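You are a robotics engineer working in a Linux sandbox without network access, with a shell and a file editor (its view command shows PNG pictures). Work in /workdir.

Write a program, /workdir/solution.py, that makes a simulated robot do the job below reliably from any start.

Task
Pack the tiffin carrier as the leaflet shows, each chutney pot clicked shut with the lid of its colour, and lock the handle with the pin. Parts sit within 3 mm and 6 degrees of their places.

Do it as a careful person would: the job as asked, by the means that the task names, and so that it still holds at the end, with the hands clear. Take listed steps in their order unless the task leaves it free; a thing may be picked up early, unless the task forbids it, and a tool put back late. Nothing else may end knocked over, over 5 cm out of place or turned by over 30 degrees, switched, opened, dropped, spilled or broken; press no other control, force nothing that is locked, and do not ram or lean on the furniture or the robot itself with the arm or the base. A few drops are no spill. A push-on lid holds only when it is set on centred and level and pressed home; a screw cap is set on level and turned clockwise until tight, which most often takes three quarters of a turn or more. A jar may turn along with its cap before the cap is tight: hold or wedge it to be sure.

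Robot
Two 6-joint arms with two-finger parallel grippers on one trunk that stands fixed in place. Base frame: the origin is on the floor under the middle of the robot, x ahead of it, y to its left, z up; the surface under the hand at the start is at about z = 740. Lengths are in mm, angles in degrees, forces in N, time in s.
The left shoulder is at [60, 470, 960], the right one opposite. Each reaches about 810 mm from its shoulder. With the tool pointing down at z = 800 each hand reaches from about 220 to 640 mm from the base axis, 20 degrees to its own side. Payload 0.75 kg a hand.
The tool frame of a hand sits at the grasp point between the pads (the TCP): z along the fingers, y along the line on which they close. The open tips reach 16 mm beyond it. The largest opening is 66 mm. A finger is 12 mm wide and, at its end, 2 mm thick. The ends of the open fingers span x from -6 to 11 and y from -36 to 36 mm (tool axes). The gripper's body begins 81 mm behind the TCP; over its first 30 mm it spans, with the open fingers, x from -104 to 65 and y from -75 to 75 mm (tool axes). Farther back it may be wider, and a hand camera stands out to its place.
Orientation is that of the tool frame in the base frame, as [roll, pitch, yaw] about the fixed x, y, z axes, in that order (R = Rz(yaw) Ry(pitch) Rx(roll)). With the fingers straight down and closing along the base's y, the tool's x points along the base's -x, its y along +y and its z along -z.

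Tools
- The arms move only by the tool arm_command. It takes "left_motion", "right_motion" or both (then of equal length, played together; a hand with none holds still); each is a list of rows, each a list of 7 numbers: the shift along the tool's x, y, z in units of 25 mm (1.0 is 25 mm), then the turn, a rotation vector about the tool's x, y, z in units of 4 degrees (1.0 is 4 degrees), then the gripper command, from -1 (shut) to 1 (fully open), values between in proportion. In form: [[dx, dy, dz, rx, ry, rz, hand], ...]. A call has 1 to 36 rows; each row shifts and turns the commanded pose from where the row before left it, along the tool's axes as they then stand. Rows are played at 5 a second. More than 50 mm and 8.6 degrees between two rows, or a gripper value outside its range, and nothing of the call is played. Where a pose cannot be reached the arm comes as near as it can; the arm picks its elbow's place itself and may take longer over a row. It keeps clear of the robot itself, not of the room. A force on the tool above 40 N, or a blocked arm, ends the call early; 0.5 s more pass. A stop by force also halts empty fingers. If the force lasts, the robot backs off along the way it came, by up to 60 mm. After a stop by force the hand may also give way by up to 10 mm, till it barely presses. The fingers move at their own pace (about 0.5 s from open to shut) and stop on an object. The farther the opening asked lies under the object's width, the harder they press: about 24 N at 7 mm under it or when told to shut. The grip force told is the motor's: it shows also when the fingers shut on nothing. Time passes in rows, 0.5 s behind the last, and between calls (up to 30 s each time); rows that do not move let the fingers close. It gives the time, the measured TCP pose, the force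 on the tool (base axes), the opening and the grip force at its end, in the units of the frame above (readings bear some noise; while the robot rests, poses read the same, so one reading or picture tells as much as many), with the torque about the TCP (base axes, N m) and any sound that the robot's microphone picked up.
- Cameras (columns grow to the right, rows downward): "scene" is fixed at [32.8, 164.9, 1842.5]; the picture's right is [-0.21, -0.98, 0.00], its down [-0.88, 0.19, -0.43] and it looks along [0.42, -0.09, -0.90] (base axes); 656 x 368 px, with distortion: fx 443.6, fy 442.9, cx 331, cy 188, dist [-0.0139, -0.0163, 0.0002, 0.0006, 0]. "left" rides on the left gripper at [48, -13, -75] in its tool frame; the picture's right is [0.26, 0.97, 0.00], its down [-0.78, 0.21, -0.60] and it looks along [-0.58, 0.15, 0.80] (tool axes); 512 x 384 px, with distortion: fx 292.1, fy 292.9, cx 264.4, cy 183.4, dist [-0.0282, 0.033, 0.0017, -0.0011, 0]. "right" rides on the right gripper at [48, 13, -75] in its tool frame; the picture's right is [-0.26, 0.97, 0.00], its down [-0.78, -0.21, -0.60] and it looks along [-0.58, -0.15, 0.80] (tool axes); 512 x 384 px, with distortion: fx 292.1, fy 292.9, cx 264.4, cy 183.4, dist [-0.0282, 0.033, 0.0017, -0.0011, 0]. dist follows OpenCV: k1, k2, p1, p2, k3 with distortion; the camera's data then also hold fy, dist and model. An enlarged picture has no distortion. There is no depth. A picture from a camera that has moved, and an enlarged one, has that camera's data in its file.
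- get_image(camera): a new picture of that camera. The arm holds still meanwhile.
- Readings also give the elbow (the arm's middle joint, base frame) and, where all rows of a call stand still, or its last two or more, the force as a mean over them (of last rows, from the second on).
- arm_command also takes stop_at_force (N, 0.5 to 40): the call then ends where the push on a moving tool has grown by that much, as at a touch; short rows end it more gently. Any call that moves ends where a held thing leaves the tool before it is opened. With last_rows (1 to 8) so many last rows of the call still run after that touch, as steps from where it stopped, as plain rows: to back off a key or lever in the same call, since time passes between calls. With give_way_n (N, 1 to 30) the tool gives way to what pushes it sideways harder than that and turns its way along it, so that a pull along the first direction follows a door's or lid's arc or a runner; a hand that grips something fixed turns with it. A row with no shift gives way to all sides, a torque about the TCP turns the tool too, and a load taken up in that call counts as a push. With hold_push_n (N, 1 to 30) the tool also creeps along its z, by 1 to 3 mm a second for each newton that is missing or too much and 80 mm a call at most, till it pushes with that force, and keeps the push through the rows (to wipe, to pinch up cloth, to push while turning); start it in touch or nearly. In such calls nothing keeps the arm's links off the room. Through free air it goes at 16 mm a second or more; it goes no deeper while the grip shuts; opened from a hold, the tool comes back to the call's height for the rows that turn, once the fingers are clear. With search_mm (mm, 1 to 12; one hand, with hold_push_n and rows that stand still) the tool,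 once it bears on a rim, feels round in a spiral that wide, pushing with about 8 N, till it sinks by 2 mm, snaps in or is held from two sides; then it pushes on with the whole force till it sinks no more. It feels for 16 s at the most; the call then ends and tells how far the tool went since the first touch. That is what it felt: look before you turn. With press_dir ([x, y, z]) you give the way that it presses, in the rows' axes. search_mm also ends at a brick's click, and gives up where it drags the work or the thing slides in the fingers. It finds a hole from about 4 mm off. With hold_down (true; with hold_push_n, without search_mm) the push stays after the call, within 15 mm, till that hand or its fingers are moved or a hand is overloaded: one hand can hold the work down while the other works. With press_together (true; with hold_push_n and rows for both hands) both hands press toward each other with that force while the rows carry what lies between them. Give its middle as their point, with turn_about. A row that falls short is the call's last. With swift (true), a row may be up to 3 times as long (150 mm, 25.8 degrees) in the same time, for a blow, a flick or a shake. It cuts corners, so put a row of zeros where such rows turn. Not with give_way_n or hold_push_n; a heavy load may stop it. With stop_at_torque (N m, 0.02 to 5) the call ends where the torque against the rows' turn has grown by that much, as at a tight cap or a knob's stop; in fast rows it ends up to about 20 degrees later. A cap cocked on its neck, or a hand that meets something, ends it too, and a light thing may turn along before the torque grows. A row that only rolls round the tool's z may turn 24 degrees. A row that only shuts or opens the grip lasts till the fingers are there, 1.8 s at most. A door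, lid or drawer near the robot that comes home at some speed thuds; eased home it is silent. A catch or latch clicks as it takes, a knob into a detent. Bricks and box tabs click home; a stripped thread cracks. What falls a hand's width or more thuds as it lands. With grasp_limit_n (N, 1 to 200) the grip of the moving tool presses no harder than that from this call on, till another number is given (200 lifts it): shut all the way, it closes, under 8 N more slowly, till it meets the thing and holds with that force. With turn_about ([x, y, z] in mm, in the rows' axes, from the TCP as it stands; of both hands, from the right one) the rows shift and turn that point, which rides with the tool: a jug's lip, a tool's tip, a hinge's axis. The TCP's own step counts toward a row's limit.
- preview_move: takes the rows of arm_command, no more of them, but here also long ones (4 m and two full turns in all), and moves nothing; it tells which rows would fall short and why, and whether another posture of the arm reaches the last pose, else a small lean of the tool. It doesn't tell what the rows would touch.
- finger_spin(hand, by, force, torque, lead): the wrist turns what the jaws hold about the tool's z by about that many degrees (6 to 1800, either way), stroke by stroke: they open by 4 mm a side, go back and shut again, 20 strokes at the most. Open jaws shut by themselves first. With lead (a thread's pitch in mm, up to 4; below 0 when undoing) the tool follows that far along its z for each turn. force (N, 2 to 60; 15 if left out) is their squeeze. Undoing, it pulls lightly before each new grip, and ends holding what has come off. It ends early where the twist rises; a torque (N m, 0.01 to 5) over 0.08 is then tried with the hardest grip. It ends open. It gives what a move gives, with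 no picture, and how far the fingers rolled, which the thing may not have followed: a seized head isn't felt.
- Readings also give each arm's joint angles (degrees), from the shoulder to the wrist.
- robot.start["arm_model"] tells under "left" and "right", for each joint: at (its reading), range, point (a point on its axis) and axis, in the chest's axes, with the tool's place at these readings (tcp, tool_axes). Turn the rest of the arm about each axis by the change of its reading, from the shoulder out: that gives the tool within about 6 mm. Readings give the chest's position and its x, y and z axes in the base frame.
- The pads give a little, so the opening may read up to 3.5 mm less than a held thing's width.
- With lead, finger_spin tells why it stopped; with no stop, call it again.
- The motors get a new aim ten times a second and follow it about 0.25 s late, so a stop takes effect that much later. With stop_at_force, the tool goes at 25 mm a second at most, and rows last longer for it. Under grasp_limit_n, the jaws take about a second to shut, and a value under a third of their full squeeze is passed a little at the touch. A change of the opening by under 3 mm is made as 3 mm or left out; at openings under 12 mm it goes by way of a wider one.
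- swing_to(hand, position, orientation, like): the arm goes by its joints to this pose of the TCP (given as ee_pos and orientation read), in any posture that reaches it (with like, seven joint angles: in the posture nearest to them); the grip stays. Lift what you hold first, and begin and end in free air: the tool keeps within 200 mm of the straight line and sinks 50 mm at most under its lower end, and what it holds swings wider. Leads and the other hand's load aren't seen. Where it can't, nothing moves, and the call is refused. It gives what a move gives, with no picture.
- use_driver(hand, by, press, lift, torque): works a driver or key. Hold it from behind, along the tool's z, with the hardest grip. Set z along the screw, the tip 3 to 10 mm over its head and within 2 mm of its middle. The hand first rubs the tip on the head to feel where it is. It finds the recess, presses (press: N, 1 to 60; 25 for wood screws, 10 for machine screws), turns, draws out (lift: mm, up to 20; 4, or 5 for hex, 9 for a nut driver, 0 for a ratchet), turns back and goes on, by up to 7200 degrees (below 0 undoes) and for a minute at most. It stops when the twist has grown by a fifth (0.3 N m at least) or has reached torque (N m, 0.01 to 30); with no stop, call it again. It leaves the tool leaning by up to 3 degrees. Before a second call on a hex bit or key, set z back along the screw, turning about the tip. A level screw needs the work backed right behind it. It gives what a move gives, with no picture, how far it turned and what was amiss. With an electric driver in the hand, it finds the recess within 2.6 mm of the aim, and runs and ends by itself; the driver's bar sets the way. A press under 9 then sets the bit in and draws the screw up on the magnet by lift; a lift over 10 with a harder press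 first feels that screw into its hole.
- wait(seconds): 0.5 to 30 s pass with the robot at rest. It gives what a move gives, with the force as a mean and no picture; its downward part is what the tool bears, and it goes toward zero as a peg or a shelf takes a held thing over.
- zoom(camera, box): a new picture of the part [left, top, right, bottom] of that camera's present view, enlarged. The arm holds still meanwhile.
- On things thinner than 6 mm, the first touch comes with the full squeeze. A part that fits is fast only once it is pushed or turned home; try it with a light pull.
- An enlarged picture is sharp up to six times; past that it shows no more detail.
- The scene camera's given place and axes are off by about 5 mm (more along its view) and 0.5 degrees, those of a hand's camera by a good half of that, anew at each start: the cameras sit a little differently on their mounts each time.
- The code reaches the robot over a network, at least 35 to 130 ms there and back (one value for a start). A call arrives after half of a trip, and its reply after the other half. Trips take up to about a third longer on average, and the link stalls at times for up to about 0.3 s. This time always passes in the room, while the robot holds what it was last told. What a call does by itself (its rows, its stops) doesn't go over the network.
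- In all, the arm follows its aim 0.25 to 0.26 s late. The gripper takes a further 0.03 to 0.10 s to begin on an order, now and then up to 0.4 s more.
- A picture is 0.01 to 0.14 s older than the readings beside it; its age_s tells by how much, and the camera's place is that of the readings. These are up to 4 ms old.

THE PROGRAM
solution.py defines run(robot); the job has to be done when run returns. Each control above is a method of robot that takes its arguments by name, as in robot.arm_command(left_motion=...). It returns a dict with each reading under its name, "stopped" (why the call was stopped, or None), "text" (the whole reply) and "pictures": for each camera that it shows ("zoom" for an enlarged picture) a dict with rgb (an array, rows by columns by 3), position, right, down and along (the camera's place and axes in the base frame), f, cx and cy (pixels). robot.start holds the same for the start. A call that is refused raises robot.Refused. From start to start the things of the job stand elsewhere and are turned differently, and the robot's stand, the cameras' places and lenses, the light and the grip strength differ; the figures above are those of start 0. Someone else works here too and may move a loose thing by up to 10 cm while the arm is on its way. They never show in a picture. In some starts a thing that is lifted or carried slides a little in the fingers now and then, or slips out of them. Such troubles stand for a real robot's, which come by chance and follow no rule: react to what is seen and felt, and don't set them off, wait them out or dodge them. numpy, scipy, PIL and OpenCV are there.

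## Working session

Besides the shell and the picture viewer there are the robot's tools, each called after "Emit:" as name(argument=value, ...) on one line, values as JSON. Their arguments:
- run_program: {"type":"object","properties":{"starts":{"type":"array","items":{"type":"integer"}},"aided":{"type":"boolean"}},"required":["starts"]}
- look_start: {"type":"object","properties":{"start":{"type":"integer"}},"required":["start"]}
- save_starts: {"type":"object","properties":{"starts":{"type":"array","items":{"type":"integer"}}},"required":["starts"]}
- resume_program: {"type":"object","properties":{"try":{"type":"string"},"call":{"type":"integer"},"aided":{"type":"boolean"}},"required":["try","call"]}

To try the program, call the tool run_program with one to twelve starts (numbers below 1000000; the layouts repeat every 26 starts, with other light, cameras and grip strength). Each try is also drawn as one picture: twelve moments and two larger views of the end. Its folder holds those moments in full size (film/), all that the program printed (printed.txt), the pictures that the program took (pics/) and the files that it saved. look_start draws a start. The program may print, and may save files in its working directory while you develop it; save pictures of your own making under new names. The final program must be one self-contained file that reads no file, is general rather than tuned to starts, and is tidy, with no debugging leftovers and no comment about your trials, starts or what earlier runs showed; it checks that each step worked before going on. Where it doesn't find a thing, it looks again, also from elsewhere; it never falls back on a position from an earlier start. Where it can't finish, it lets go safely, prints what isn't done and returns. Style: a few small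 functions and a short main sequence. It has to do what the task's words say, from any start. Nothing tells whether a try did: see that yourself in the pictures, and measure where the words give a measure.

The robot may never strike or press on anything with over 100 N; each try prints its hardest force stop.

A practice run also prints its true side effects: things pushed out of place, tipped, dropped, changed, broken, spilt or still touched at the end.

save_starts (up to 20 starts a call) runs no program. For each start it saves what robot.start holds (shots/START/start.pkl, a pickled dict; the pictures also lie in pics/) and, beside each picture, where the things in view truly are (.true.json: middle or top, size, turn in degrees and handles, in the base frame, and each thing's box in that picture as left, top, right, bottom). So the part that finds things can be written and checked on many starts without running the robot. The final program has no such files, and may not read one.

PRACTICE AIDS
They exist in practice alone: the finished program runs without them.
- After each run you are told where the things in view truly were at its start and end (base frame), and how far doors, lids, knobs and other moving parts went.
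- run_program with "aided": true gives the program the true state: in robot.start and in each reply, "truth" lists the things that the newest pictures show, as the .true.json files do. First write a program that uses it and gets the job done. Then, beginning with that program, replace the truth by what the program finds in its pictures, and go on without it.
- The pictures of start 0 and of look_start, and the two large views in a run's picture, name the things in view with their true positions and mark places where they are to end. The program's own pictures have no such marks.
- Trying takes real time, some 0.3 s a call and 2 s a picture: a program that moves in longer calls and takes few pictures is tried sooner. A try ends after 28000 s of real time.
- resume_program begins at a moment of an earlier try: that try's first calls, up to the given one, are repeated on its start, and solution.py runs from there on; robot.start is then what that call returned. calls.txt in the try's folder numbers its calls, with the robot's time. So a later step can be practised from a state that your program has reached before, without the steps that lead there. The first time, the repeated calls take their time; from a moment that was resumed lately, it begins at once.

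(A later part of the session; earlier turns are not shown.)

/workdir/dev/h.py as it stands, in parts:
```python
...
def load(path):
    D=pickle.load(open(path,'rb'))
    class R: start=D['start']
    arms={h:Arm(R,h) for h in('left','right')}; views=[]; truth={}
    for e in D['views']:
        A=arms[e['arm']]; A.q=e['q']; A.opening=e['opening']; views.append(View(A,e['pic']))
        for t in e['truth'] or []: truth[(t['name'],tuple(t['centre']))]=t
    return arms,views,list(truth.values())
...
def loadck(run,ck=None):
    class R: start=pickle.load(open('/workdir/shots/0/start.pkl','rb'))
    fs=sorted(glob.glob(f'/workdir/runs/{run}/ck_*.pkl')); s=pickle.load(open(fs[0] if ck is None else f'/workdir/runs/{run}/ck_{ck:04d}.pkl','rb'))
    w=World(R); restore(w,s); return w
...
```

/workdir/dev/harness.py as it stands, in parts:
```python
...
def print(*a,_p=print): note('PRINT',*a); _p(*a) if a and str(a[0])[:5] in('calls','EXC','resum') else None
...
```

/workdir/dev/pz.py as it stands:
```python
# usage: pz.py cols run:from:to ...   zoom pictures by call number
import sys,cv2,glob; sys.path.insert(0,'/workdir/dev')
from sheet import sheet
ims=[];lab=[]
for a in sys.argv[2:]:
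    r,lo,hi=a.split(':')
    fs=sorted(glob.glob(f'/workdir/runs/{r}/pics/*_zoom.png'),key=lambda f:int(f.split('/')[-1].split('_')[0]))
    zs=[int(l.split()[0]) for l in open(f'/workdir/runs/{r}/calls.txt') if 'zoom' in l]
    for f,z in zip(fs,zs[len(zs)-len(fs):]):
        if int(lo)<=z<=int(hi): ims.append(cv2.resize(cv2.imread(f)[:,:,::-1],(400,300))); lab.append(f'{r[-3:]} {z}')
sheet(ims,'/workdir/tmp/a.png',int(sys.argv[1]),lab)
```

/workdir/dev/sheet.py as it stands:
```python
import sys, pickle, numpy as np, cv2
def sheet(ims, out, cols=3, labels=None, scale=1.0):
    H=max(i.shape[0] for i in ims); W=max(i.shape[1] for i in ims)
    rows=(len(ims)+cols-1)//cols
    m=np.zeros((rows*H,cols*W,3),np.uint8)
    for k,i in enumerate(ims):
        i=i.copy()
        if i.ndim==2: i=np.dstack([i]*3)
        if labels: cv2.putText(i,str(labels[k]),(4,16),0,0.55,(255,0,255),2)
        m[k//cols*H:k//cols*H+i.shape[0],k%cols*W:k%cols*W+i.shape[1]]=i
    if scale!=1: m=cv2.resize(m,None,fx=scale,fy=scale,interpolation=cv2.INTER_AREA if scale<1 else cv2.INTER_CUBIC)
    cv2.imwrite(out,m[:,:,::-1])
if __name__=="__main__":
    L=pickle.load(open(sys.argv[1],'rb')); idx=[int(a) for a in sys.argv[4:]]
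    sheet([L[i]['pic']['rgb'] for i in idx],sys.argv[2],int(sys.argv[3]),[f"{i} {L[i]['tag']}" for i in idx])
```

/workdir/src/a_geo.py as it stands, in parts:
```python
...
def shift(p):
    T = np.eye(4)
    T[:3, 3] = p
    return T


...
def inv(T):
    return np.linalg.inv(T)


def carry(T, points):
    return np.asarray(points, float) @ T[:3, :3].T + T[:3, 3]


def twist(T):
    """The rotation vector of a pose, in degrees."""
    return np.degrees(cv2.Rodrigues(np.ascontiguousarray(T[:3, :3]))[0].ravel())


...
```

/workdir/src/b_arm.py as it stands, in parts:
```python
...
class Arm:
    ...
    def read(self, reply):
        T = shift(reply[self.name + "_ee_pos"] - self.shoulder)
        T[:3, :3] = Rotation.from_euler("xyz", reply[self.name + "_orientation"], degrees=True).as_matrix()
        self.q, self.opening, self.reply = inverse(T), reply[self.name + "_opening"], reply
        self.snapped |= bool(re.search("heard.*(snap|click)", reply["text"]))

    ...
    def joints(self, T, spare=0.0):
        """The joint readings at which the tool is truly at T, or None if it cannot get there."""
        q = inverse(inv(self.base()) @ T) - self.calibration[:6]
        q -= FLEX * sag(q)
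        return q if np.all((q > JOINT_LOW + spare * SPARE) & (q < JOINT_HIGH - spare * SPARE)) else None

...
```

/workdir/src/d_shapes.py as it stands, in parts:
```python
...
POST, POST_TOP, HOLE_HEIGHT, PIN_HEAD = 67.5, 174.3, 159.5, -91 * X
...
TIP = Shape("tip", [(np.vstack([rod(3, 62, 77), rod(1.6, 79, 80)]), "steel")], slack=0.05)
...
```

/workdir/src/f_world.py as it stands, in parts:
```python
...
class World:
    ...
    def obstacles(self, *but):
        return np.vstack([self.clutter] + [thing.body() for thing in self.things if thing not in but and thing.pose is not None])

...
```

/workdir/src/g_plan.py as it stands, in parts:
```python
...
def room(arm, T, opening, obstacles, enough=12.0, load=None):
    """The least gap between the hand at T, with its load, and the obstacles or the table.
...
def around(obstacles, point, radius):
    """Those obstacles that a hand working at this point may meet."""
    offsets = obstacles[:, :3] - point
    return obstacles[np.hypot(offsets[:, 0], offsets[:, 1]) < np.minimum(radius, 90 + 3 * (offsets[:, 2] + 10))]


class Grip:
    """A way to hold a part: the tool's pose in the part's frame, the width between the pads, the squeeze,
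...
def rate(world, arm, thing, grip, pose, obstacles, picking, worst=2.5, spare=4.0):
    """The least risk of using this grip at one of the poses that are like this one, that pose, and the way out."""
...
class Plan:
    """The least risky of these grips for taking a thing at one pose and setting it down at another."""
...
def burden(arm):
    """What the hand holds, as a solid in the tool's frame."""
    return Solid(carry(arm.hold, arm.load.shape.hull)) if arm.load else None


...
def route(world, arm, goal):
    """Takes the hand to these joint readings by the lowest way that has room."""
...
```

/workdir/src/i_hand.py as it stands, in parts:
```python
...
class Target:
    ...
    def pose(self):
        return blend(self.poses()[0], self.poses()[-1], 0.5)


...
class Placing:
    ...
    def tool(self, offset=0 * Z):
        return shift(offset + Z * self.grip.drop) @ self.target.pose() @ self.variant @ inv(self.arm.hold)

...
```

```bash
cd /workdir; awk -F'[][]' '$2>=128 && $2<=209' runs/035_start174/notes.txt | cut -c1-170; python3 - <<'E'
import pickle,numpy as np
np.set_printoptions(precision=1,suppress=True,linewidth=200)
for m in pickle.load(open('/workdir/runs/035_start174/log.pkl','rb'))['moves']:
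    if 152<=m['n']<=170: print(m['n'],m['rows'],m['dither'],m['miss'],m['load'],m['q'])
E
python3 dev/pz.py 5 035_start174:122:210
```

```text
[130]   lower calls 5 [-0.  -1.   0.1]
[131]   jaws 12.00 -> 12.50 F 0.00 miss [-1.2  2.1 -3.2] [-2.2  2.2 -3.2]
[135]   jaws 66.00 -> 65.90 F 0.10 miss [-1.7  1.1 -0.3] [-1.7  1.1 -0.4]
[136]   fit#25 three-well tin  0.93 [ 0.7 -0.2  0.9] [-0.3 -0.5 -0.4]
[136]   fit#26 three-well tin  0.92 [-0.1 -0.3 -0. ] [ 0.  0. -0.]
[138]   jaws 66.00 -> 65.90 F 0.00 miss [-0.8  1.8 -0.7] [-0.8  1.8 -0.7]
[139]   fit#27 three-well tin  0.72 [-0.  -0.5  0.5] [ 0.   0.  -0.1]
[139]   fit#28 three-well tin  0.70 [-0.2 -0.   0.4] [ 0.  0. -0.]
[139]   fit#29 three-well tin  0.71 [-0.6 -0.1  0.6] [ 0.2 -0.  -0. ]
[139]   fit#30 base  0.93 [-0.5  0.7 -0.1] [0. 0. 0.]
[139]   seat [ 0.5 -0.7  0. ] [ 0.2 -0.  -0. ]
[139]   fit#31 uprights  0.13 [0. 0. 0.] [0.  0.  0.1]
[139]   fit#32 uprights  0.18 [0. 0. 0.] [0.  0.  0.2]
[139]   fit#33 uprights  0.67 [ 0. -0.  0.] [0.  0.  0.2]
[139]   fit#34 uprights  0.64 [-0. -0.  0.] [ 0.   0.  -1.5]
[139]   fit#35 uprights  0.21 [-0. -0.  0.] [ 0.   0.  -0.3]
[139] SEEN three-well tin [-0.9  0.1  0.8] [ 0.2 -0.  -0.6] 0.93 misfit 0.67 in carrier [-0.7 -0.4] [([-1.0, -1.0, 72.0], 0.0, 0)]
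[140] checkpoint three-well tin t 358.90
[140] PLAN quartered tin left 0.06 l0 t0 d0 [651.8 523.  739.8] -> [492.4 189.3 830.1]
[144]   fit#36 quartered tin hand 0.89 [-0.   0.4  0.7] [0.  0.  0.1]
[148]   fit#37 quartered tin hand 0.77 [ 0.2 -0.1 -0.6] [0. 0. 0.]
[151]   jaws 0.00 -> 2.60 F 32.70 miss [-1.  -0.2  0.2] [-1.  -0.2  0.2]
[154]   fit#38 quartered tin hand 0.84 [-0.5 -0.4  1.7] [-1.3  1.3 -0.6]
[155] checkpoint holding quartered tin t 401.90
[159]   fit#39 quartered tin hand 0.82 [-0.2  0.1  0.4] [-0.1  0.  -0.1]
[159]   fit#40 three-well tin  0.73 [-0.   0.1 -0. ] [0.  0.  0.1]
[161]   fit#41 quartered tin hand 0.84 [-0.2  0.1  0.4] [-0.1  0.  -0.1]
[161]   fit#42 three-well tin  1.00 [0.3 0.3 0. ] [0. 0. 0.]
[165]   lower calls 4 [-0.7 -1.1 -1.4]
[166]   jaws 12.00 -> 12.50 F 0.10 miss [-0.3  2.2 -1.8] [-1.7  2.2 -2.4]
[170]   jaws 66.00 -> 65.90 F 0.10 miss [-0.5  0.5  2.3] [-0.2  0.2  2.1]
[171]   fit#43 quartered tin  0.94 [1.1 3.  2.8] [-0.6 -2.3  0.2]
[171]   fit#44 quartered tin  0.95 [-0.2 -1.2 -0.3] [0. 0. 0.]
[173]   jaws 66.00 -> 65.90 F 0.10 miss [-0.6  1.4  0.1] [-0.5  1.3  0.2]
[174]   fit#45 quartered tin  0.27 [ 0.3 -0.5  0. ] [ 0.   0.  -0.4]
[174]   fit#46 quartered tin  0.27 [-0.1 -0.   0. ] [ 0.  0. -0.]
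[174]   fit#47 quartered tin  0.64 [0.2 1.8 2.9] [-1.6 -3.8 -0.1]
[174]   fit#48 base  0.93 [-1.1 -0.9 -0. ] [0. 0. 0.]
[174]   seat [1.1 0.9 0. ] [-1.6 -3.8 -0. ]
[174]   fit#49 uprights  0.36 [ 0. -0.  0.] [0.  0.  0.3]
[174]   fit#50 uprights  0.36 [-0. -0.  0.] [0.  0.  0.1]
[174]   fit#51 uprights  0.65 [0. 0. 0.] [ 0.  0. -0.]
[174]   fit#52 uprights  0.39 [-0. -0.  0.] [ 0.   0.  -0.3]
[174]   fit#53 uprights  0.38 [ 0. -0.  0.] [ 0.   0.  -0.2]
[174] SEEN quartered tin [ 1.1 -1.   2.5] [-1.6 -3.8  0.2] 0.94 misfit 2.74 in carrier [ 0.8 -1.2] [([1.0, -1.0, 116.0], 0.0, 4)]
[174] PLAN quartered tin left 0.05 l0 t0 d0 [493.6 191.4 832.7] -> [492.7 190.2 830.1]
[178]   fit#54 quartered tin  0.79 [0.6 2.3 0.5] [ 0.   0.  -0.1]
[181]   fit#55 quartered tin  0.81 [ 0.1 -0.3 -0.8] [ 0.   0.  -0.1]
[183]   jaws 0.00 -> 2.60 F 33.10 miss [-1.2  1.5 -1.1] [-0.6  1.4 -1.2]
[186]   fit#56 quartered tin hand 0.84 [-0.6 -0.8  1.7] [-1.   0.9 -0.6]
[187] checkpoint holding quartered tin t 490.30
[191]   fit#57 quartered tin hand 0.81 [-0.1  0.1  0.6] [-0.5  0.3 -0.1]
[191]   fit#58 three-well tin  0.95 [-0.2 -0.3  0. ] [0. 0. 0.]
[193]   fit#59 quartered tin hand 0.85 [-0.2  0.   0.6] [-0.5  0.5 -0.1]
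[193]   fit#60 three-well tin  0.94 [-0.1  0.2 -0. ] [0. 0. 0.]
[200]   lower calls 7 [-0.9 -2.4  2.7]
[201]   jaws 12.00 -> 12.50 F 0.20 miss [-0.2  3.4 -5.9] [-0.8  2.5 -5.8]
[205]   jaws 66.00 -> 65.90 F 0.00 miss [ 0.3  0.1 -0.6] [ 0.1  0.3 -0.4]
[206]   fit#61 quartered tin  0.97 [ 0.2 -3.   5.6] [ 0.1  0.1 -0.9]
[206]   fit#62 quartered tin  0.96 [0.  0.1 0.1] [ 0.  0. -0.]
[208]   jaws 66.00 -> 65.90 F 0.00 miss [ 0.7  1.3 -2.3] [ 0.7  1.2 -2.3]
[209]   fit#63 quartered tin  0.36 [ 2.4 -0.1  0.2] [0.  0.  0.2]
[209]   fit#64 quartered tin  0.37 [-0.1 -0.   0.2] [ 0.  0. -0.]
[209]   fit#65 quartered tin  0.62 [-2.1  0.2  4.6] [-0.9 -0.8 -0.3]
[209]   fit#66 base  0.89 [-2.9  1.3 -0. ] [0. 0. 0.]
[209]   seat [ 2.9 -1.3  0. ] [-0.9 -0.8 -0. ]
[209]   fit#67 uprights  0.47 [-0.  0.  0.] [ 0. -0.  0.]
[209]   fit#68 uprights  0.66 [ 0.   0.1 -0. ] [-0.  -0.  -0.3]
[209]   fit#69 uprights  0.45 [ 0.  0. -0.] [0.  0.  0.2]
[209]   fit#70 uprights  0.59 [ 0.1 -0.  -0. ] [-0.   0.  -0.1]
[209]   fit#71 uprights  0.49 [ 0. -0. -0.] [-0.  0.  0.]
[209] SEEN quartered tin [-1.2 -2.6  5.7] [-0.9 -0.8  1.4] 0.97 misfit 1.68 in carrier [-1.5 -2.8] [([-2.0, 0.0, 118.0], -1.0, 1)]
[209] PLAN quartered tin left 0.05 l0 t0 d0 [493.2 189.2 835.6] -> [490.6 190.2 829.8]
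152 4 0.0 [ 0.6 -0.1  4.5] quartered tin [ 7.  47.5 66.8 -2.9 65.8 94.5]
153 3 0.0 [2.1 0.3 4.1] quartered tin [ 7.  45.2 66.  -3.  69.2 94.5]
156 23 0.0 [-0.5  2.4 -0.2] quartered tin [-35.5  23.6  73.5  -4.6  82.3  46.2]
158 20 1.4 [-0.1  0.2  0.9] quartered tin [-35.4  23.6  73.7  -4.4  82.6  45.8]
160 25 1.4 [-1.2  0.6 -0. ] quartered tin [-35.3  25.1  79.3  -4.5  75.1  46.1]
162 20 1.4 [-0.1 -0.4  1.6] quartered tin [-35.3  25.4  79.2  -4.5  75.3  46. ]
163 22 1.4 [0.9 1.5 1.1] quartered tin [-35.5  26.2  80.8  -4.8  72.9  46.1]
164 24 1.4 [0.8 1.4 0.6] quartered tin [-35.5  27.9  83.3  -4.8  68.6  45.9]
165 23 1.4 [-0.3  2.2 -1.8] quartered tin [-35.5  28.9  84.3  -4.6  66.7  46.1]
167 4 0.0 [ 0.3 -0.6  0.9] None [-35.4  27.7  83.   -4.5  69.   46. ]
168 10 0.0 [-0.1  0.3  1.7] None [-35.4  24.   73.3  -4.5  82.4  45.9]
169 12 0.0 [-0.5  0.5  2.3] None [-40.5  30.4  57.5  18.2  90.4 100.9]
```

View /workdir/tmp/a.png

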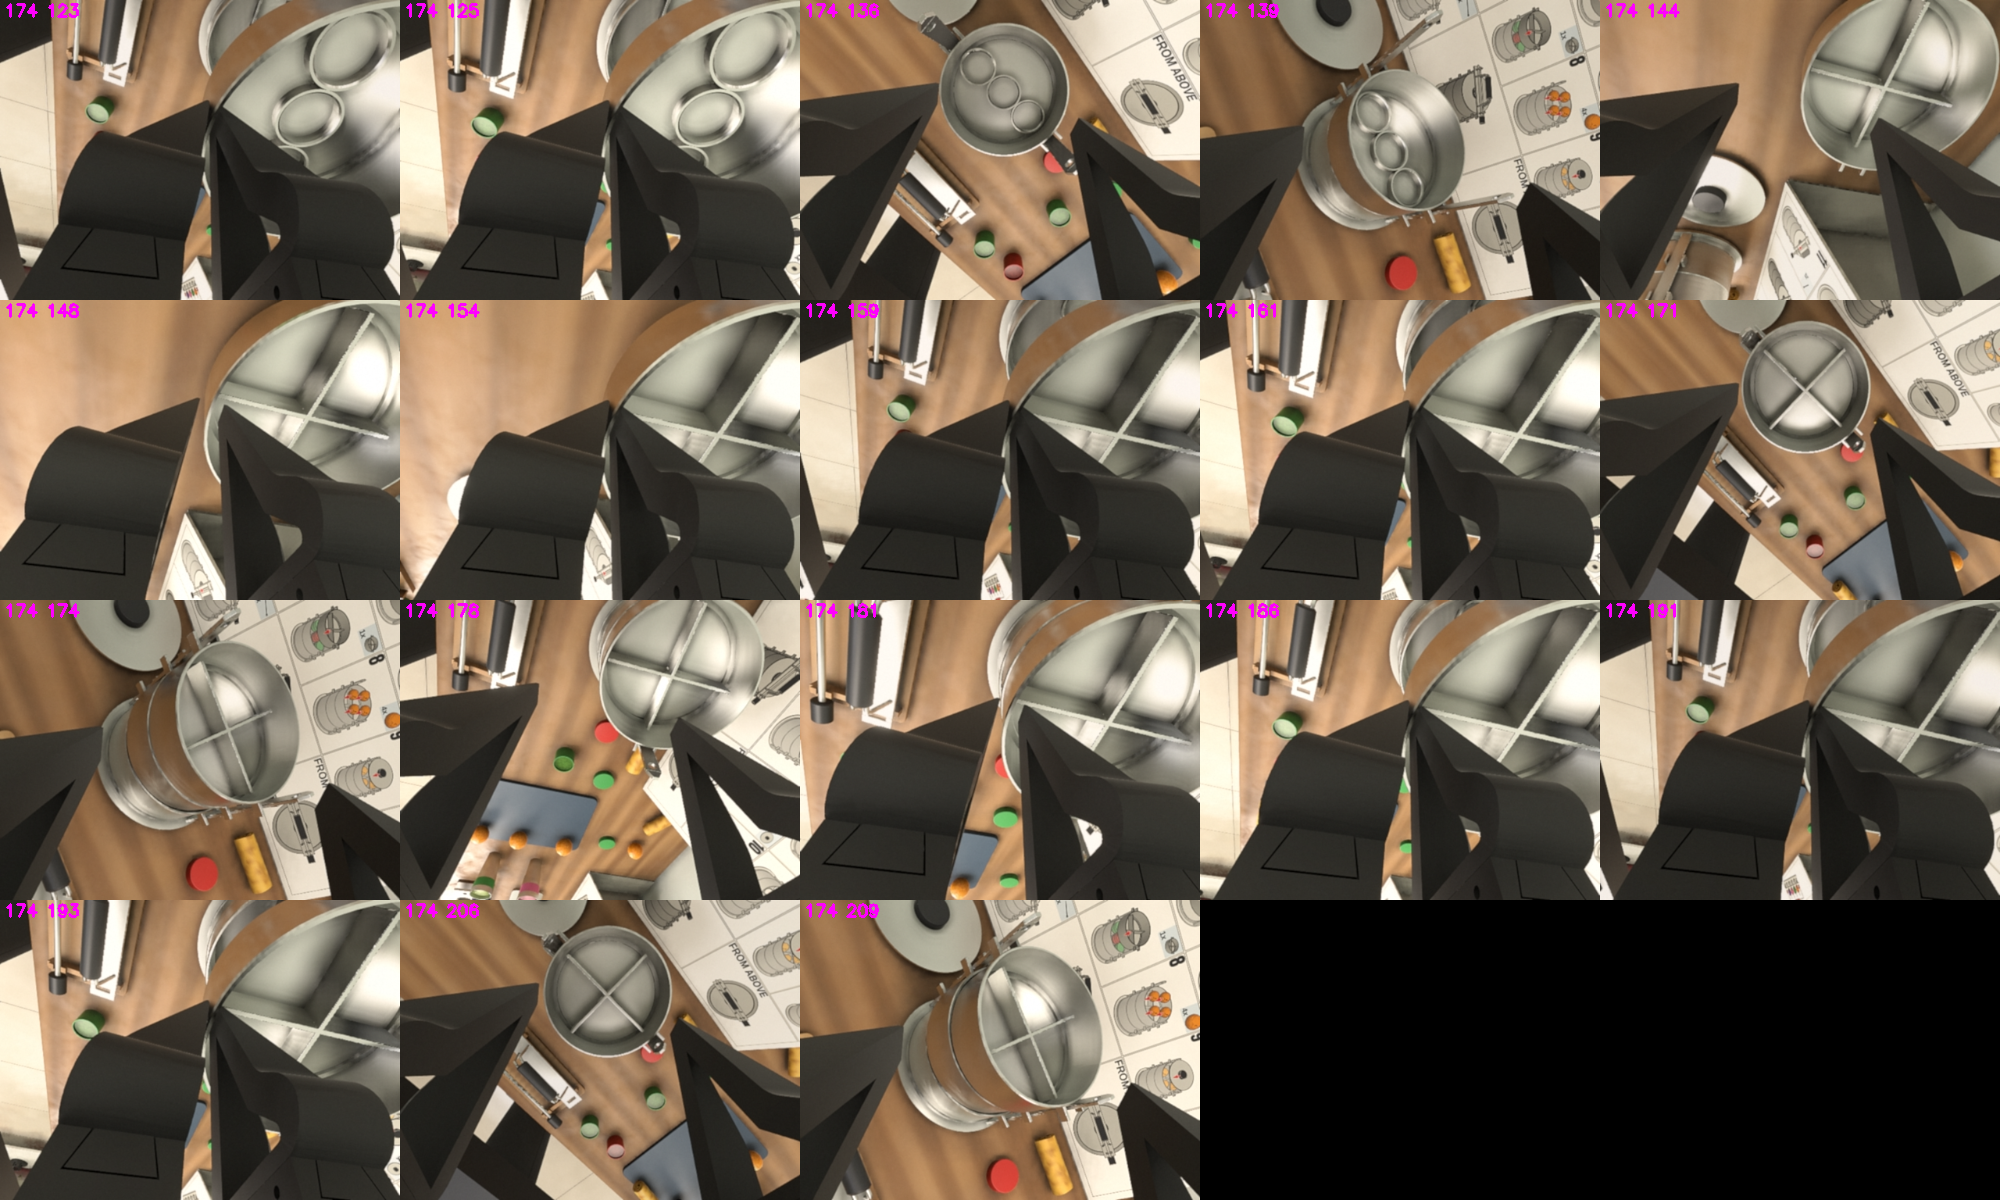

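```bash
cd /workdir; python3 - <<'E'
exec(open('/workdir/dev/h.py').read())
np.set_printoptions(precision=1,suppress=True,linewidth=200)
def show(run,a,b):
    print(run); w=loadck(run)
    for m in pickle.load(open(f'/workdir/runs/{run}/log.pkl','rb'))['moves']:
        if a<=m['n']<=b: arm=w.arms[m['side']<0]; print(m['n'],m['rows'],m['dither'],m['miss'],m['load'],m['q'],arm.tool(m['q'])[:3,3])
show('035_start174',945,978); show('035_start178',304,316); show('035_start178',92,97); show('035_start171',93,98)
E
awk -F'[][]' '$2>=945 && $2<=985' runs/035_start174/notes.txt | cut -c1-150|head -30; python3 dev/pz.py 5 035_start174:903:907 035_start174:945:1000
```

```text
035_start174
945 20 1.4 [-0.9  0.7  0.5] None [ 64.4  51.6  60.9  11.1  54.  -26.5] [289.8  74.5 792. ]
947 23 1.4 [-2.4  0.5 -0.1] None [ 64.7  54.4  59.1  11.2  52.8 -26.1] [289.6  79.8 773.6]
949 4 0.0 [-0.7  2.4  5.1] pin [ 64.7  53.3  59.2  11.1  54.4 -26. ] [287.9  77.9 783.4]
950 3 0.0 [-1.2  3.   4.6] pin [ 64.7  50.8  58.9  10.6  57.1 -25. ] [288.3  77.4 808.9]
953 19 0.0 [-1.5  2.8  1.1] pin [ 20.9  56.3  53.   13.5 110.5 -62. ] [ 451.5 -275.1  835.4]
956 5 0.0 [-1.3  2.6  2.7] pin [ 26.8  49.5  58.   11.1  97.4 -58.5] [ 457.9 -227.1  846.3]
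959 20 0.0 [ 0.6 -0.5 -3.7] pin [ 64.1  60.   32.2 -15.4  78.6 -19.4] [378.5  57.9 854.1]
962 19 0.0 [-1.2  1.9  0.6] pin [ 29.7  49.7  57.2  12.3  97.1 -56.2] [ 447.3 -202.5  847.6]
965 27 0.0 [-3.4  3.   3.8] pin [63.6 61.5 38.1 28.1 60.2 28.6] [280.9 151.  831.3]
969 44 0.0 [ 2.7 -0.   4. ] pin [ 10.4  43.2  81.7  87.2  45.6 132. ] [ 628.7 -221.   885.4]
974 60 0.0 [ 0.1 -0.5 -0.4] pin [ 75.7  60.2  47.8 -65.6  66.2  -1.4] [382.5  86.7 865.1]
975 30 0.0 [ 0.8  1.4 -1. ] None [-19.8 -35.3 120.   -0.6  89.9   1.1] [ 234.5 -531.9 1067.4]
976 18 0.0 [ 1.9 -0.6  0.1] None [-43.5  11.   64.8  -3.   82.7 -93.2] [ 397.9  130.6 1130.4]
035_start178
305 23 1.4 [-0.4 -0.3 -1.2] None [ 62.3  54.   65.1   5.1  29.6 -33.9] [348.8 110.2 774.2]
307 4 0.0 [0.3 1.7 2.6] pin [ 62.3  52.5  65.5   5.   31.2 -33.7] [348.1 108.2 785.5]
308 3 0.0 [0.2 1.6 3.9] pin [ 62.3  50.1  65.2   4.6  34.  -33.2] [348.2 108.3 809.1]
311 13 0.0 [-1.1 -0.8 -1.8] pin [ 33.   17.1 110.5  20.4  46.8 -77.6] [ 377.2 -205.   852.6]
314 13 0.0 [1.1 0.6 1.2] pin [ 62.7  49.7  65.3   3.3  33.9 -32. ] [347.2 109.6 813.3]
316 20 1.4 [0.  0.3 0.1] pin [ 62.7  49.7  65.1   2.7  33.9 -31.6] [348.2 109.9 814.4]
035_start178
92 38 1.4 [ 0.3 -0.9 -0.1] ribbed tin [-28.6  38.5  82.3   3.8  60.8  70.7] [496.9 243.  804.8]
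93 22 1.4 [-0.5 -0.6 -2.1] ribbed tin [-28.5  39.8  82.7   3.5  59.2  70.5] [496.  243.4 791.6]
94 33 1.4 [ -8.3 -12.5  -2. ] ribbed tin [-31.6  38.9  84.6   4.1  58.4  64.6] [478.7 224.5 791.4]
96 5 0.0 [-0.  -0.8  0.6] None [-32.6  37.4  83.9   3.7  60.6  66.4] [474.7 216.5 807.1]
97 18 0.0 [ 1.3 -1.6  1.3] None [-32.7  26.3  69.9   3.6  85.6  66.9] [473.5 217.3 971.6]
035_start171
94 38 1.4 [-0.3  1.7 -0.9] ribbed tin [-30.1  40.3  78.   -4.   64.3  54.5] [485.4 204.4 806.4]
95 22 1.4 [-0.7  0.5 -2.5] ribbed tin [-30.   41.5  78.8  -3.8  62.6  54.3] [484.3 206.7 792.6]
96 33 1.4 [-10.1 -12.1  -2.6] ribbed tin [-33.1  42.3  77.1  -3.4  63.7  48.3] [474.1 182.8 792.7]
98 4 0.0 [-0.2 -0.6  0.3] None [-33.6  40.7  76.9  -4.   65.4  50.8] [470.2 177.8 808.2]
[946]   fit#355 pin hand 0.84 [-0.1  0.2  0.2] [ 0.  0. -0.]
[948]   jaws 0.00 -> 16.60 F 33.10 miss [-2.4  0.5 -0.1] [-2.3  0.5 -0.2]
[951]   fit#356 pin hand 0.81 [ 0.4 -1.4 -1.6] [-1.1 -1.3 -0.3]
[952] checkpoint holding pin t 2891.40
[954]   fit#357 pin hand 0.58 [ 0.4 -0.3 -0.5] [-0.3  0.3 -1.1]
[955]   fit#358 tip hand 0.00 [0. 0. 0.] [0. 0. 0.]
[957]   fit#359 pin hand 0.45 [ 0.1  0.1 -0.5] [-0.2  0.3 -1.4]
[958]   fit#360 tip hand 0.00 [0. 0. 0.] [0. 0. 0.]
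[960]   fit#361 pin hand 0.73 [ 0.1 -0.4 -0.2] [-0.  -0.   0.1]
[961]   fit#362 tip hand 0.00 [-0.  0.  0.] [0.  0.1 0. ]
[963]   fit#363 pin hand 0.65 [ 0.3 -0.3 -0.5] [-0.1  0.1 -0.3]
[964]   fit#364 tip hand 0.00 [-0. -0.  0.] [0. 0. 0.]
[966]   fit#365 pin hand 0.81 [-0.1 -0.5  0. ] [-0.   0.1  0.1]
[967]   fit#366 tip hand 0.00 [ 0. -0.  0.] [-0.   0.   0.1]
[970]   fit#367 pin hand 0.24 [ 0.3  0.1 -0.1] [ 0.2 -0.2  0.3]
[971]   fit#368 tip hand 0.00 [-0.  0.  0.] [0. 0. 0.]
[973]   SOUND heard: thud []
[974] PRINT the right arm stopped: stopped in row 26 (right hand): the held thing left the tool; the commanded pose is now the measured one
[977]   jaws 66.00 -> 65.60 F 0.00 miss [ 1.9 -0.6  0.1] [ 1.9 -0.6 -0.3]
[980]   jaws 66.00 -> 65.60 F 0.00 miss [ 2.3 -0.9 -1.4] [ 2.3 -0.9 -1.5]
[983]   jaws 66.00 -> 65.60 F 0.00 miss [ 2.8  0.2 -1.5] [ 2.8  0.2 -1.6]
```

View /workdir/tmp/a.png

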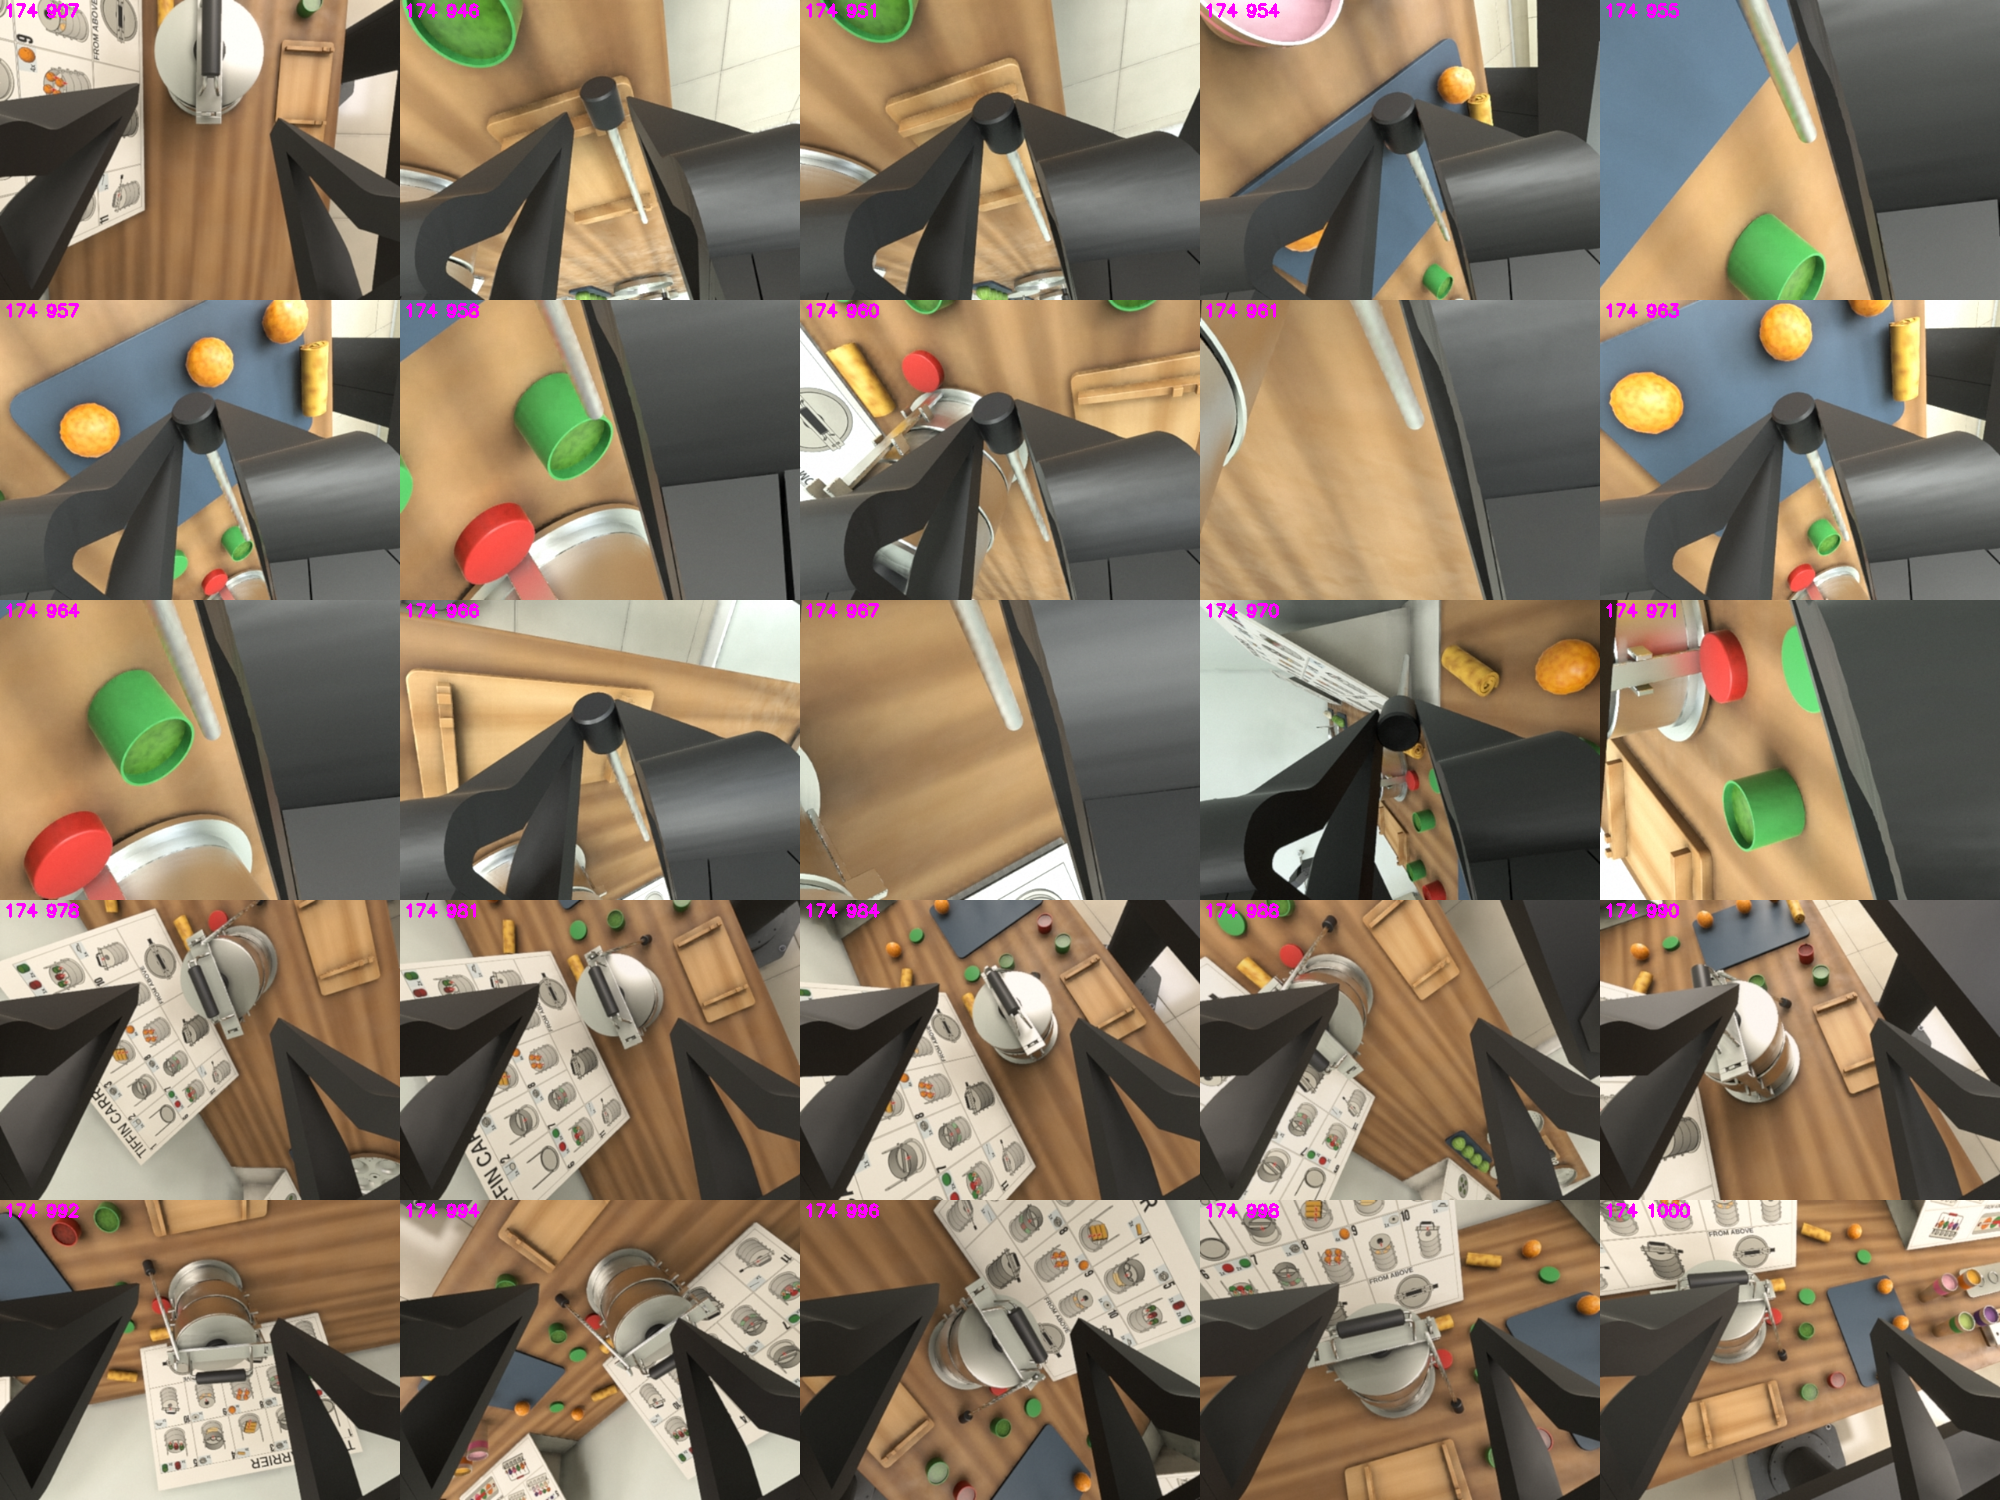

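```bash
cd /workdir; cat > dev/t115.py <<'E'
exec(open('/workdir/dev/h.py').read())
np.set_printoptions(precision=1,suppress=True,linewidth=200)
def full(run,ck):
    w=loadck(run,ck); s=pickle.load(open(f'/workdir/runs/{run}/ck_{ck:04d}.pkl','rb'))
    for a,d in zip(w.arms,s['arms']):
        a.__dict__.update(d); a.load=None if d['load'] is None else w.things[d['load']]; a.q=a.wish.copy(); a.opening=16.6
        if d['plan']: a.plan=Plan.__new__(Plan); a.plan.__dict__.update(d['plan']); a.plan.arm=a; a.plan.grip=Grip.__new__(Grip); a.plan.grip.__dict__.update(d['plan']['grip'])
    return w
if __name__=='__main__':
    w=full('035_start174',952); a=w.helper; M={m['n']:m for m in pickle.load(open('/workdir/runs/035_start174/log.pkl','rb'))['moves']}
    for n0,n1 in ((950,953),(956,959),(959,962),(962,965),(965,969)):
        a.wish=M[n0]['wish']; P=[]; a.travel=lambda *p: P.extend(p); route(w,a,M[n1]['wish']); O=w.obstacles(a.load)
        g=[room(a,a.tool(q),16,O,60,burden(a)) for q in P]; k=int(np.argmin(g))
        print(n1,len(P),'min',round(g[k],1),k,'tip',carry(a.tool(P[k])@a.hold,TIP.middle),'lowest tip',min(carry(a.tool(q)@a.hold,TIP.middle)[2] for q in P).round(),'ends',round(g[0]),round(g[-1]))
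    w=full('035_start178',int(sorted(glob.glob('/workdir/runs/035_start178/ck_03*'))[0][-8:-4])); a=w.helper
    goal=w.carrier.pose@shift(Z*HOLE_HEIGHT); g=copy.copy(a.plan.grip); g.pose=inv(a.hold)
    for sp in (4,0,-2):
        r,P,way=rate(w,a,a.load,g,goal,around(w.obstacles(a.load),goal[:3,3],350),False,4.0,sp)
        if P is not None: print(sp,r,twist(inv(goal)@P),[a.joints(shift(o)@P@g.pose,-20) for o in way])
E
python3 dev/t115.py
```

```text
953 28 min 30.6 27 tip [ 420.5 -116.8  800.4] lowest tip 800.0 ends 50 31
959 32 min 30.7 31 tip [392.4 212.9 805.9] lowest tip 806.0 ends 60 31
962 31 min 32.4 0 tip [390.5 209.8 826.4] lowest tip 807.0 ends 32 44
965 57 min 29.6 56 tip [401.5 253.  801.4] lowest tip 801.0 ends 60 30
969 69 min 0.1 19 tip [486.9 104.9 953.7] lowest tip 808.0 ends 46 24
4 0.35664804348604706 [-60.   0.  -0.] [array([ 58.4,  66.6,  29.9, -51.3,  36.4, -13.1]), array([ 57.3,  57.8,  47.5, -62.9,  31. ,   0.2]), array([ 54.5,  46.4,  70.1, -84.4,  25.7,  23.2]), array([  48.7,   33.8,   94.6, -118.2,   23.7,   56.3])]
0 0.2646087242174745 [-65.   0.  -0.] [array([ 59. ,  66. ,  33.8, -63.8,  34.7,  -3.3]), array([ 57.9,  58.1,  49.8, -76.2,  31.3,  10.9]), array([ 55.2,  47.1,  71.7, -97.9,  28.6,  34.1]), array([  49.5,   34.9,   96. , -126.6,   29.4,   62.6])]
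-2 0.2646087242174745 [-65.   0.  -0.] [array([ 59. ,  66. ,  33.8, -63.8,  34.7,  -3.3]), array([ 57.9,  58.1,  49.8, -76.2,  31.3,  10.9]), array([ 55.2,  47.1,  71.7, -97.9,  28.6,  34.1]), array([  49.5,   34.9,   96. , -126.6,   29.4,   62.6])]
```

```bash
cd /workdir; python3 - <<'E'
exec(open('/workdir/dev/h.py').read())
np.set_printoptions(precision=1,suppress=True,linewidth=200)
def show(run,a,b):
    print(run); w=loadck(run)
    for m in pickle.load(open(f'/workdir/runs/{run}/log.pkl','rb'))['moves']:
        if a<=m['n']<=b: arm=w.arms[m['side']<0]; print(m['n'],m['rows'],m['dither'],m['miss'],m['load'],m['q'],arm.tool(m['q'])[:3,3],m['bias'])
show('035_start166',347,384); show('035_start171',401,409)
E
awk -F'[][]' '$2>=352 && $2<=388' runs/035_start166/notes.txt | cut -c1-150|head -30; python3 dev/pz.py 5 035_start166:350:416 035_start171:390:410
```

```text
035_start166
347 22 1.4 [-0.1 -1.1  0.5] pin [ 60.2  56.3  48.9 -61.3  28.6  -4.5] [498.  117.8 903.9] [-0.  -0.2 -0.1  0.1  0.1  0.2]
348 22 1.4 [-0.2 -1.1 -0.1] pin [ 60.5  57.3  46.6 -59.7  29.6  -6.5] [497.9 121.7 904.6] [-0.  -0.2 -0.1  0.1  0.1  0.2]
349 24 1.4 [-0.3  0.7 -0.1] pin [ 60.7  58.6  43.8 -57.5  30.8  -9. ] [497.7 125.9 904.6] [-0.  -0.2 -0.1  0.1  0.1  0.2]
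350 23 1.4 [ 0.9 -1.  12.9] pin [ 60.8  59.2  41.6 -53.1  32.7 -13.2] [496.8 126.9 905.7] [-0.  -0.2 -0.1  0.1  0.1  0.2]
351 23 1.4 [ 1.  -2.5 -0. ] pin [ 60.9  59.3  42.4 -56.2  31.5 -10.2] [496.7 128.4 904.6] [-0.  -0.2 -0.1  0.1  0.1  0.2]
353 6 0.0 [-1.8  0.4  4.1] None [ 61.5  54.4  50.8 -60.8  30.5  -4.2] [484.6 118.  910. ] [-0.  -0.2 -0.1  0.1  0.1  0.2]
354 3 0.0 [-1.9  0.2  3.4] None [ 63.   47.6  61.1 -66.6  30.2   3.3] [462.  104.7 924.8] [-0.  -0.2 -0.1  0.1  0.1  0.2]
356 36 0.0 [-0.2 -0.1 -5.9] None [ 48.7  49.8  27.3  18.8  58.3 141.5] [ 477.9   91.1 1038.9] [-0.  -0.2 -0.1  0.1  0.1  0.2]
359 5 0.0 [-0.9 -0.5 -3.2] None [ 60.   52.3  26.1  -4.9  46.7 152.1] [ 435.3  156.7 1037.4] [-0.  -0.2 -0.1  0.1  0.1  0.2]
363 35 0.0 [-0.9 -1.4  0.6] None [  52.6   34.3   95.4 -117.4   27.7   51.5] [501.5 -37.7 902.7] [-0.  -0.2 -0.1  0.1  0.1  0.2]
365 20 1.4 [0.3 1.6 3.2] None [  52.6   34.1   96.  -117.    27.9   50.7] [500.3 -40.8 900.2] [-0.  -0.2 -0.1  0.1  0.1  0.2]
368 35 1.4 [-0.1 -0.1 -4.4] None [ 62.1  55.3  52.7 -76.1  34.4   8.6] [494.4 105.8 907.8] [-0.  -0.2 -0.1  0.1  0.1  0.2]
369 20 1.4 [ 0.3 -0.5 -2.6] None [ 62.2  55.6  52.5 -76.   34.4   8.8] [494.  106.2 906. ] [-0.  -0.2 -0.1  0.1  0.1  0.2]
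371 25 1.4 [-15.5  10.9  -6.7] None [ 62.   62.4  38.2 -67.6  38.3  -1.8] [508.8 119.8 910.1] [-0.  -0.2 -0.1  0.1  0.1  0.2]
372 20 1.4 [-1.3  1.2 -4. ] None [ 63.2  62.5  39.1 -68.   37.7  -0.9] [494.6 129.5 904. ] [-0.  -0.2 -0.1  0.1  0.1  0.2]
374 20 1.4 [1.2 1.2 0.9] pin [ 63.1  61.5  40.8 -68.8  37.3   0.2] [494.6 126.7 904.6] [-0.  -0.2 -0.1  0.1  0.1  0.2]
375 20 1.4 [1.4 0.2 1.8] pin [ 63.1  61.9  40.  -67.8  37.6  -0.7] [494.4 127.7 903.7] [-0.   0.  -0.4  0.2  0.2 -0. ]
376 20 1.4 [ 1.4 -0.5  2.7] pin [ 63.2  62.2  39.7 -67.9  37.6  -0.5] [494.4 128.4 902.8] [-0.1  0.  -0.4 -0.   0.1  0.2]
377 20 1.4 [ 1.  -0.1  1. ] pin [ 63.1  61.9  40.  -68.3  37.4  -0.5] [494.9 128.  904.5] [-0.1 -0.  -0.3 -0.2  0.   0.3]
378 20 1.4 [ 1.1 -1.2  0.9] pin [ 63.2  62.1  39.8 -68.7  37.3  -0.2] [494.7 129.1 904.6] [-0.1 -0.  -0.4 -0.3  0.   0.3]
379 20 1.4 [ 0.8 -0.9  0.9] pin [ 63.1  62.2  39.4 -67.9  37.6  -1. ] [495.  128.7 904.6] [-0.2 -0.1 -0.4 -0.2  0.   0.3]
380 20 1.4 [ 0.9 -1.   1. ] pin [ 63.2  62.3  39.3 -68.3  37.7  -0.5] [495.  128.9 904.5] [-0.2 -0.1 -0.3 -0.3  0.   0.5]
381 20 1.4 [ 0.8 -0.4  0.9] pin [ 63.1  62.2  39.5 -68.   37.6  -0.9] [495.  128.3 904.6] [-0.2 -0.2 -0.2 -0.3 -0.   0.6]
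383 7 0.0 [-2.6  0.8  0.7] None [ 61.5  55.7  53.1 -77.9  33.6  10.6] [500.  102.5 902.6] [-0.2 -0.2 -0.1 -0.4 -0.1  0.7]
384 15 0.0 [-1.4  0.   0.9] None [  51.9   34.1   95.7 -118.8   27.1   52.4] [505.  -41.6 902.4] [-0.2 -0.2 -0.1 -0.4 -0.1  0.7]
035_start171
402 20 1.4 [-0.9 -0.6  0.1] None [  34.8   37.8   78.4   44.6   16.4 -113. ] [575.1 -61.9 906. ] [ 0.  -0.1 -0.1 -0.  -0.2  0.6]
405 35 1.4 [ 0.2 -0.5 -0.2] None [ 48.2  54.6  46.7   3.9  25.7 -65.1] [547.   80.4 906.3] [ 0.  -0.1 -0.1 -0.  -0.2  0.6]
406 20 1.4 [ 0.  -0.7 -2.6] None [ 48.1  54.5  46.3   4.   26.1 -65.3] [547.2  80.6 908.7] [ 0.  -0.1 -0.1 -0.  -0.2  0.6]
408 25 1.4 [-14.7  13.1   0.5] None [ 48.6  60.4  35.1   0.1  31.7 -60.8] [557.3  91.3 905.6] [ 0.  -0.1 -0.1 -0.  -0.2  0.6]
409 4 0.0 [1.8 0.1 4.4] None [ 48.2  54.7  47.1   3.7  25.8 -64.5] [545.4  79.8 901.7] [ 0.  -0.1 -0.1 -0.  -0.2  0.6]
[352]   jaws 22.00 -> 21.60 F 0.00 miss [ 1.  -2.5 -0. ] [-0.2 -1.4  1.9]
[357]   jaws 66.00 -> 65.50 F 0.10 miss [-0.2 -0.1 -5.9] [-0.2 -0.1 -6.4]
[358]   fit#121 closed carrier  0.73 [ 1.7 -2.6  0.4] [0.  0.  0.1]
[358]   fit#122 pin  0.87 [-1.4  3.2  0.2] [ 0.  -0.1  1.3]
[358]   fit#123 pin  0.91 [-0.5 -0.  -0.2] [0.  0.  0.3]
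[358] SEEN pin [ 3.3  1.7 -0. ] [0.  0.  1.6] 0.87 misfit 1.32 in carrier [3.3 1.7] []
[360]   jaws 66.00 -> 65.50 F 0.00 miss [-0.9 -0.5 -3.2] [-0.8 -0.4 -1.4]
[361]   fit#124 closed carrier  0.66 [ 0.4  1.3 -0.7] [ 0.   0.  -0.1]
[361]   fit#125 closed carrier  0.68 [ 0.1  0.1 -0.2] [ 0.   0.  -0.1]
[361] SLIDE pin [3.3 1.7 0. ]
[366]   fit#126 closed carrier  0.10 [-0.5  0.   0.5] [0.  0.  0.1]
[370]   fit#127 closed carrier  0.37 [-2.3  1.3 -0.2] [ 0.   0.  -0.5]
[373]   jaws 0.00 -> 16.90 F 27.10 miss [-1.3  1.2 -0.6] [-1.3  1.1 -1.1]
[382]   jaws 22.00 -> 22.00 F 0.40 miss [ 0.8 -0.4  0.9] [-0.5 -0.4  1.2]
[387]   jaws 66.00 -> 65.90 F 0.10 miss [-1.9  1.5  3.2] [-1.9  1.6  3.4]
[388]   fit#128 closed carrier  0.66 [ 0.2 -1.4  0.7] [0.  0.  0.1]
[388]   fit#129 pin  1.00 [-0.   3.5 -0.3] [-0.  -0.2  0. ]
[388]   fit#130 pin  1.00 [ 0.1 -0.  -0.3] [ 0.   0.  -0.1]
[388] SEEN pin [ 3.4 -0.2 -0.6] [ 0.   0.  -0.1] 1.00 misfit 1.32 in carrier [ 3.4 -0.2] []
```

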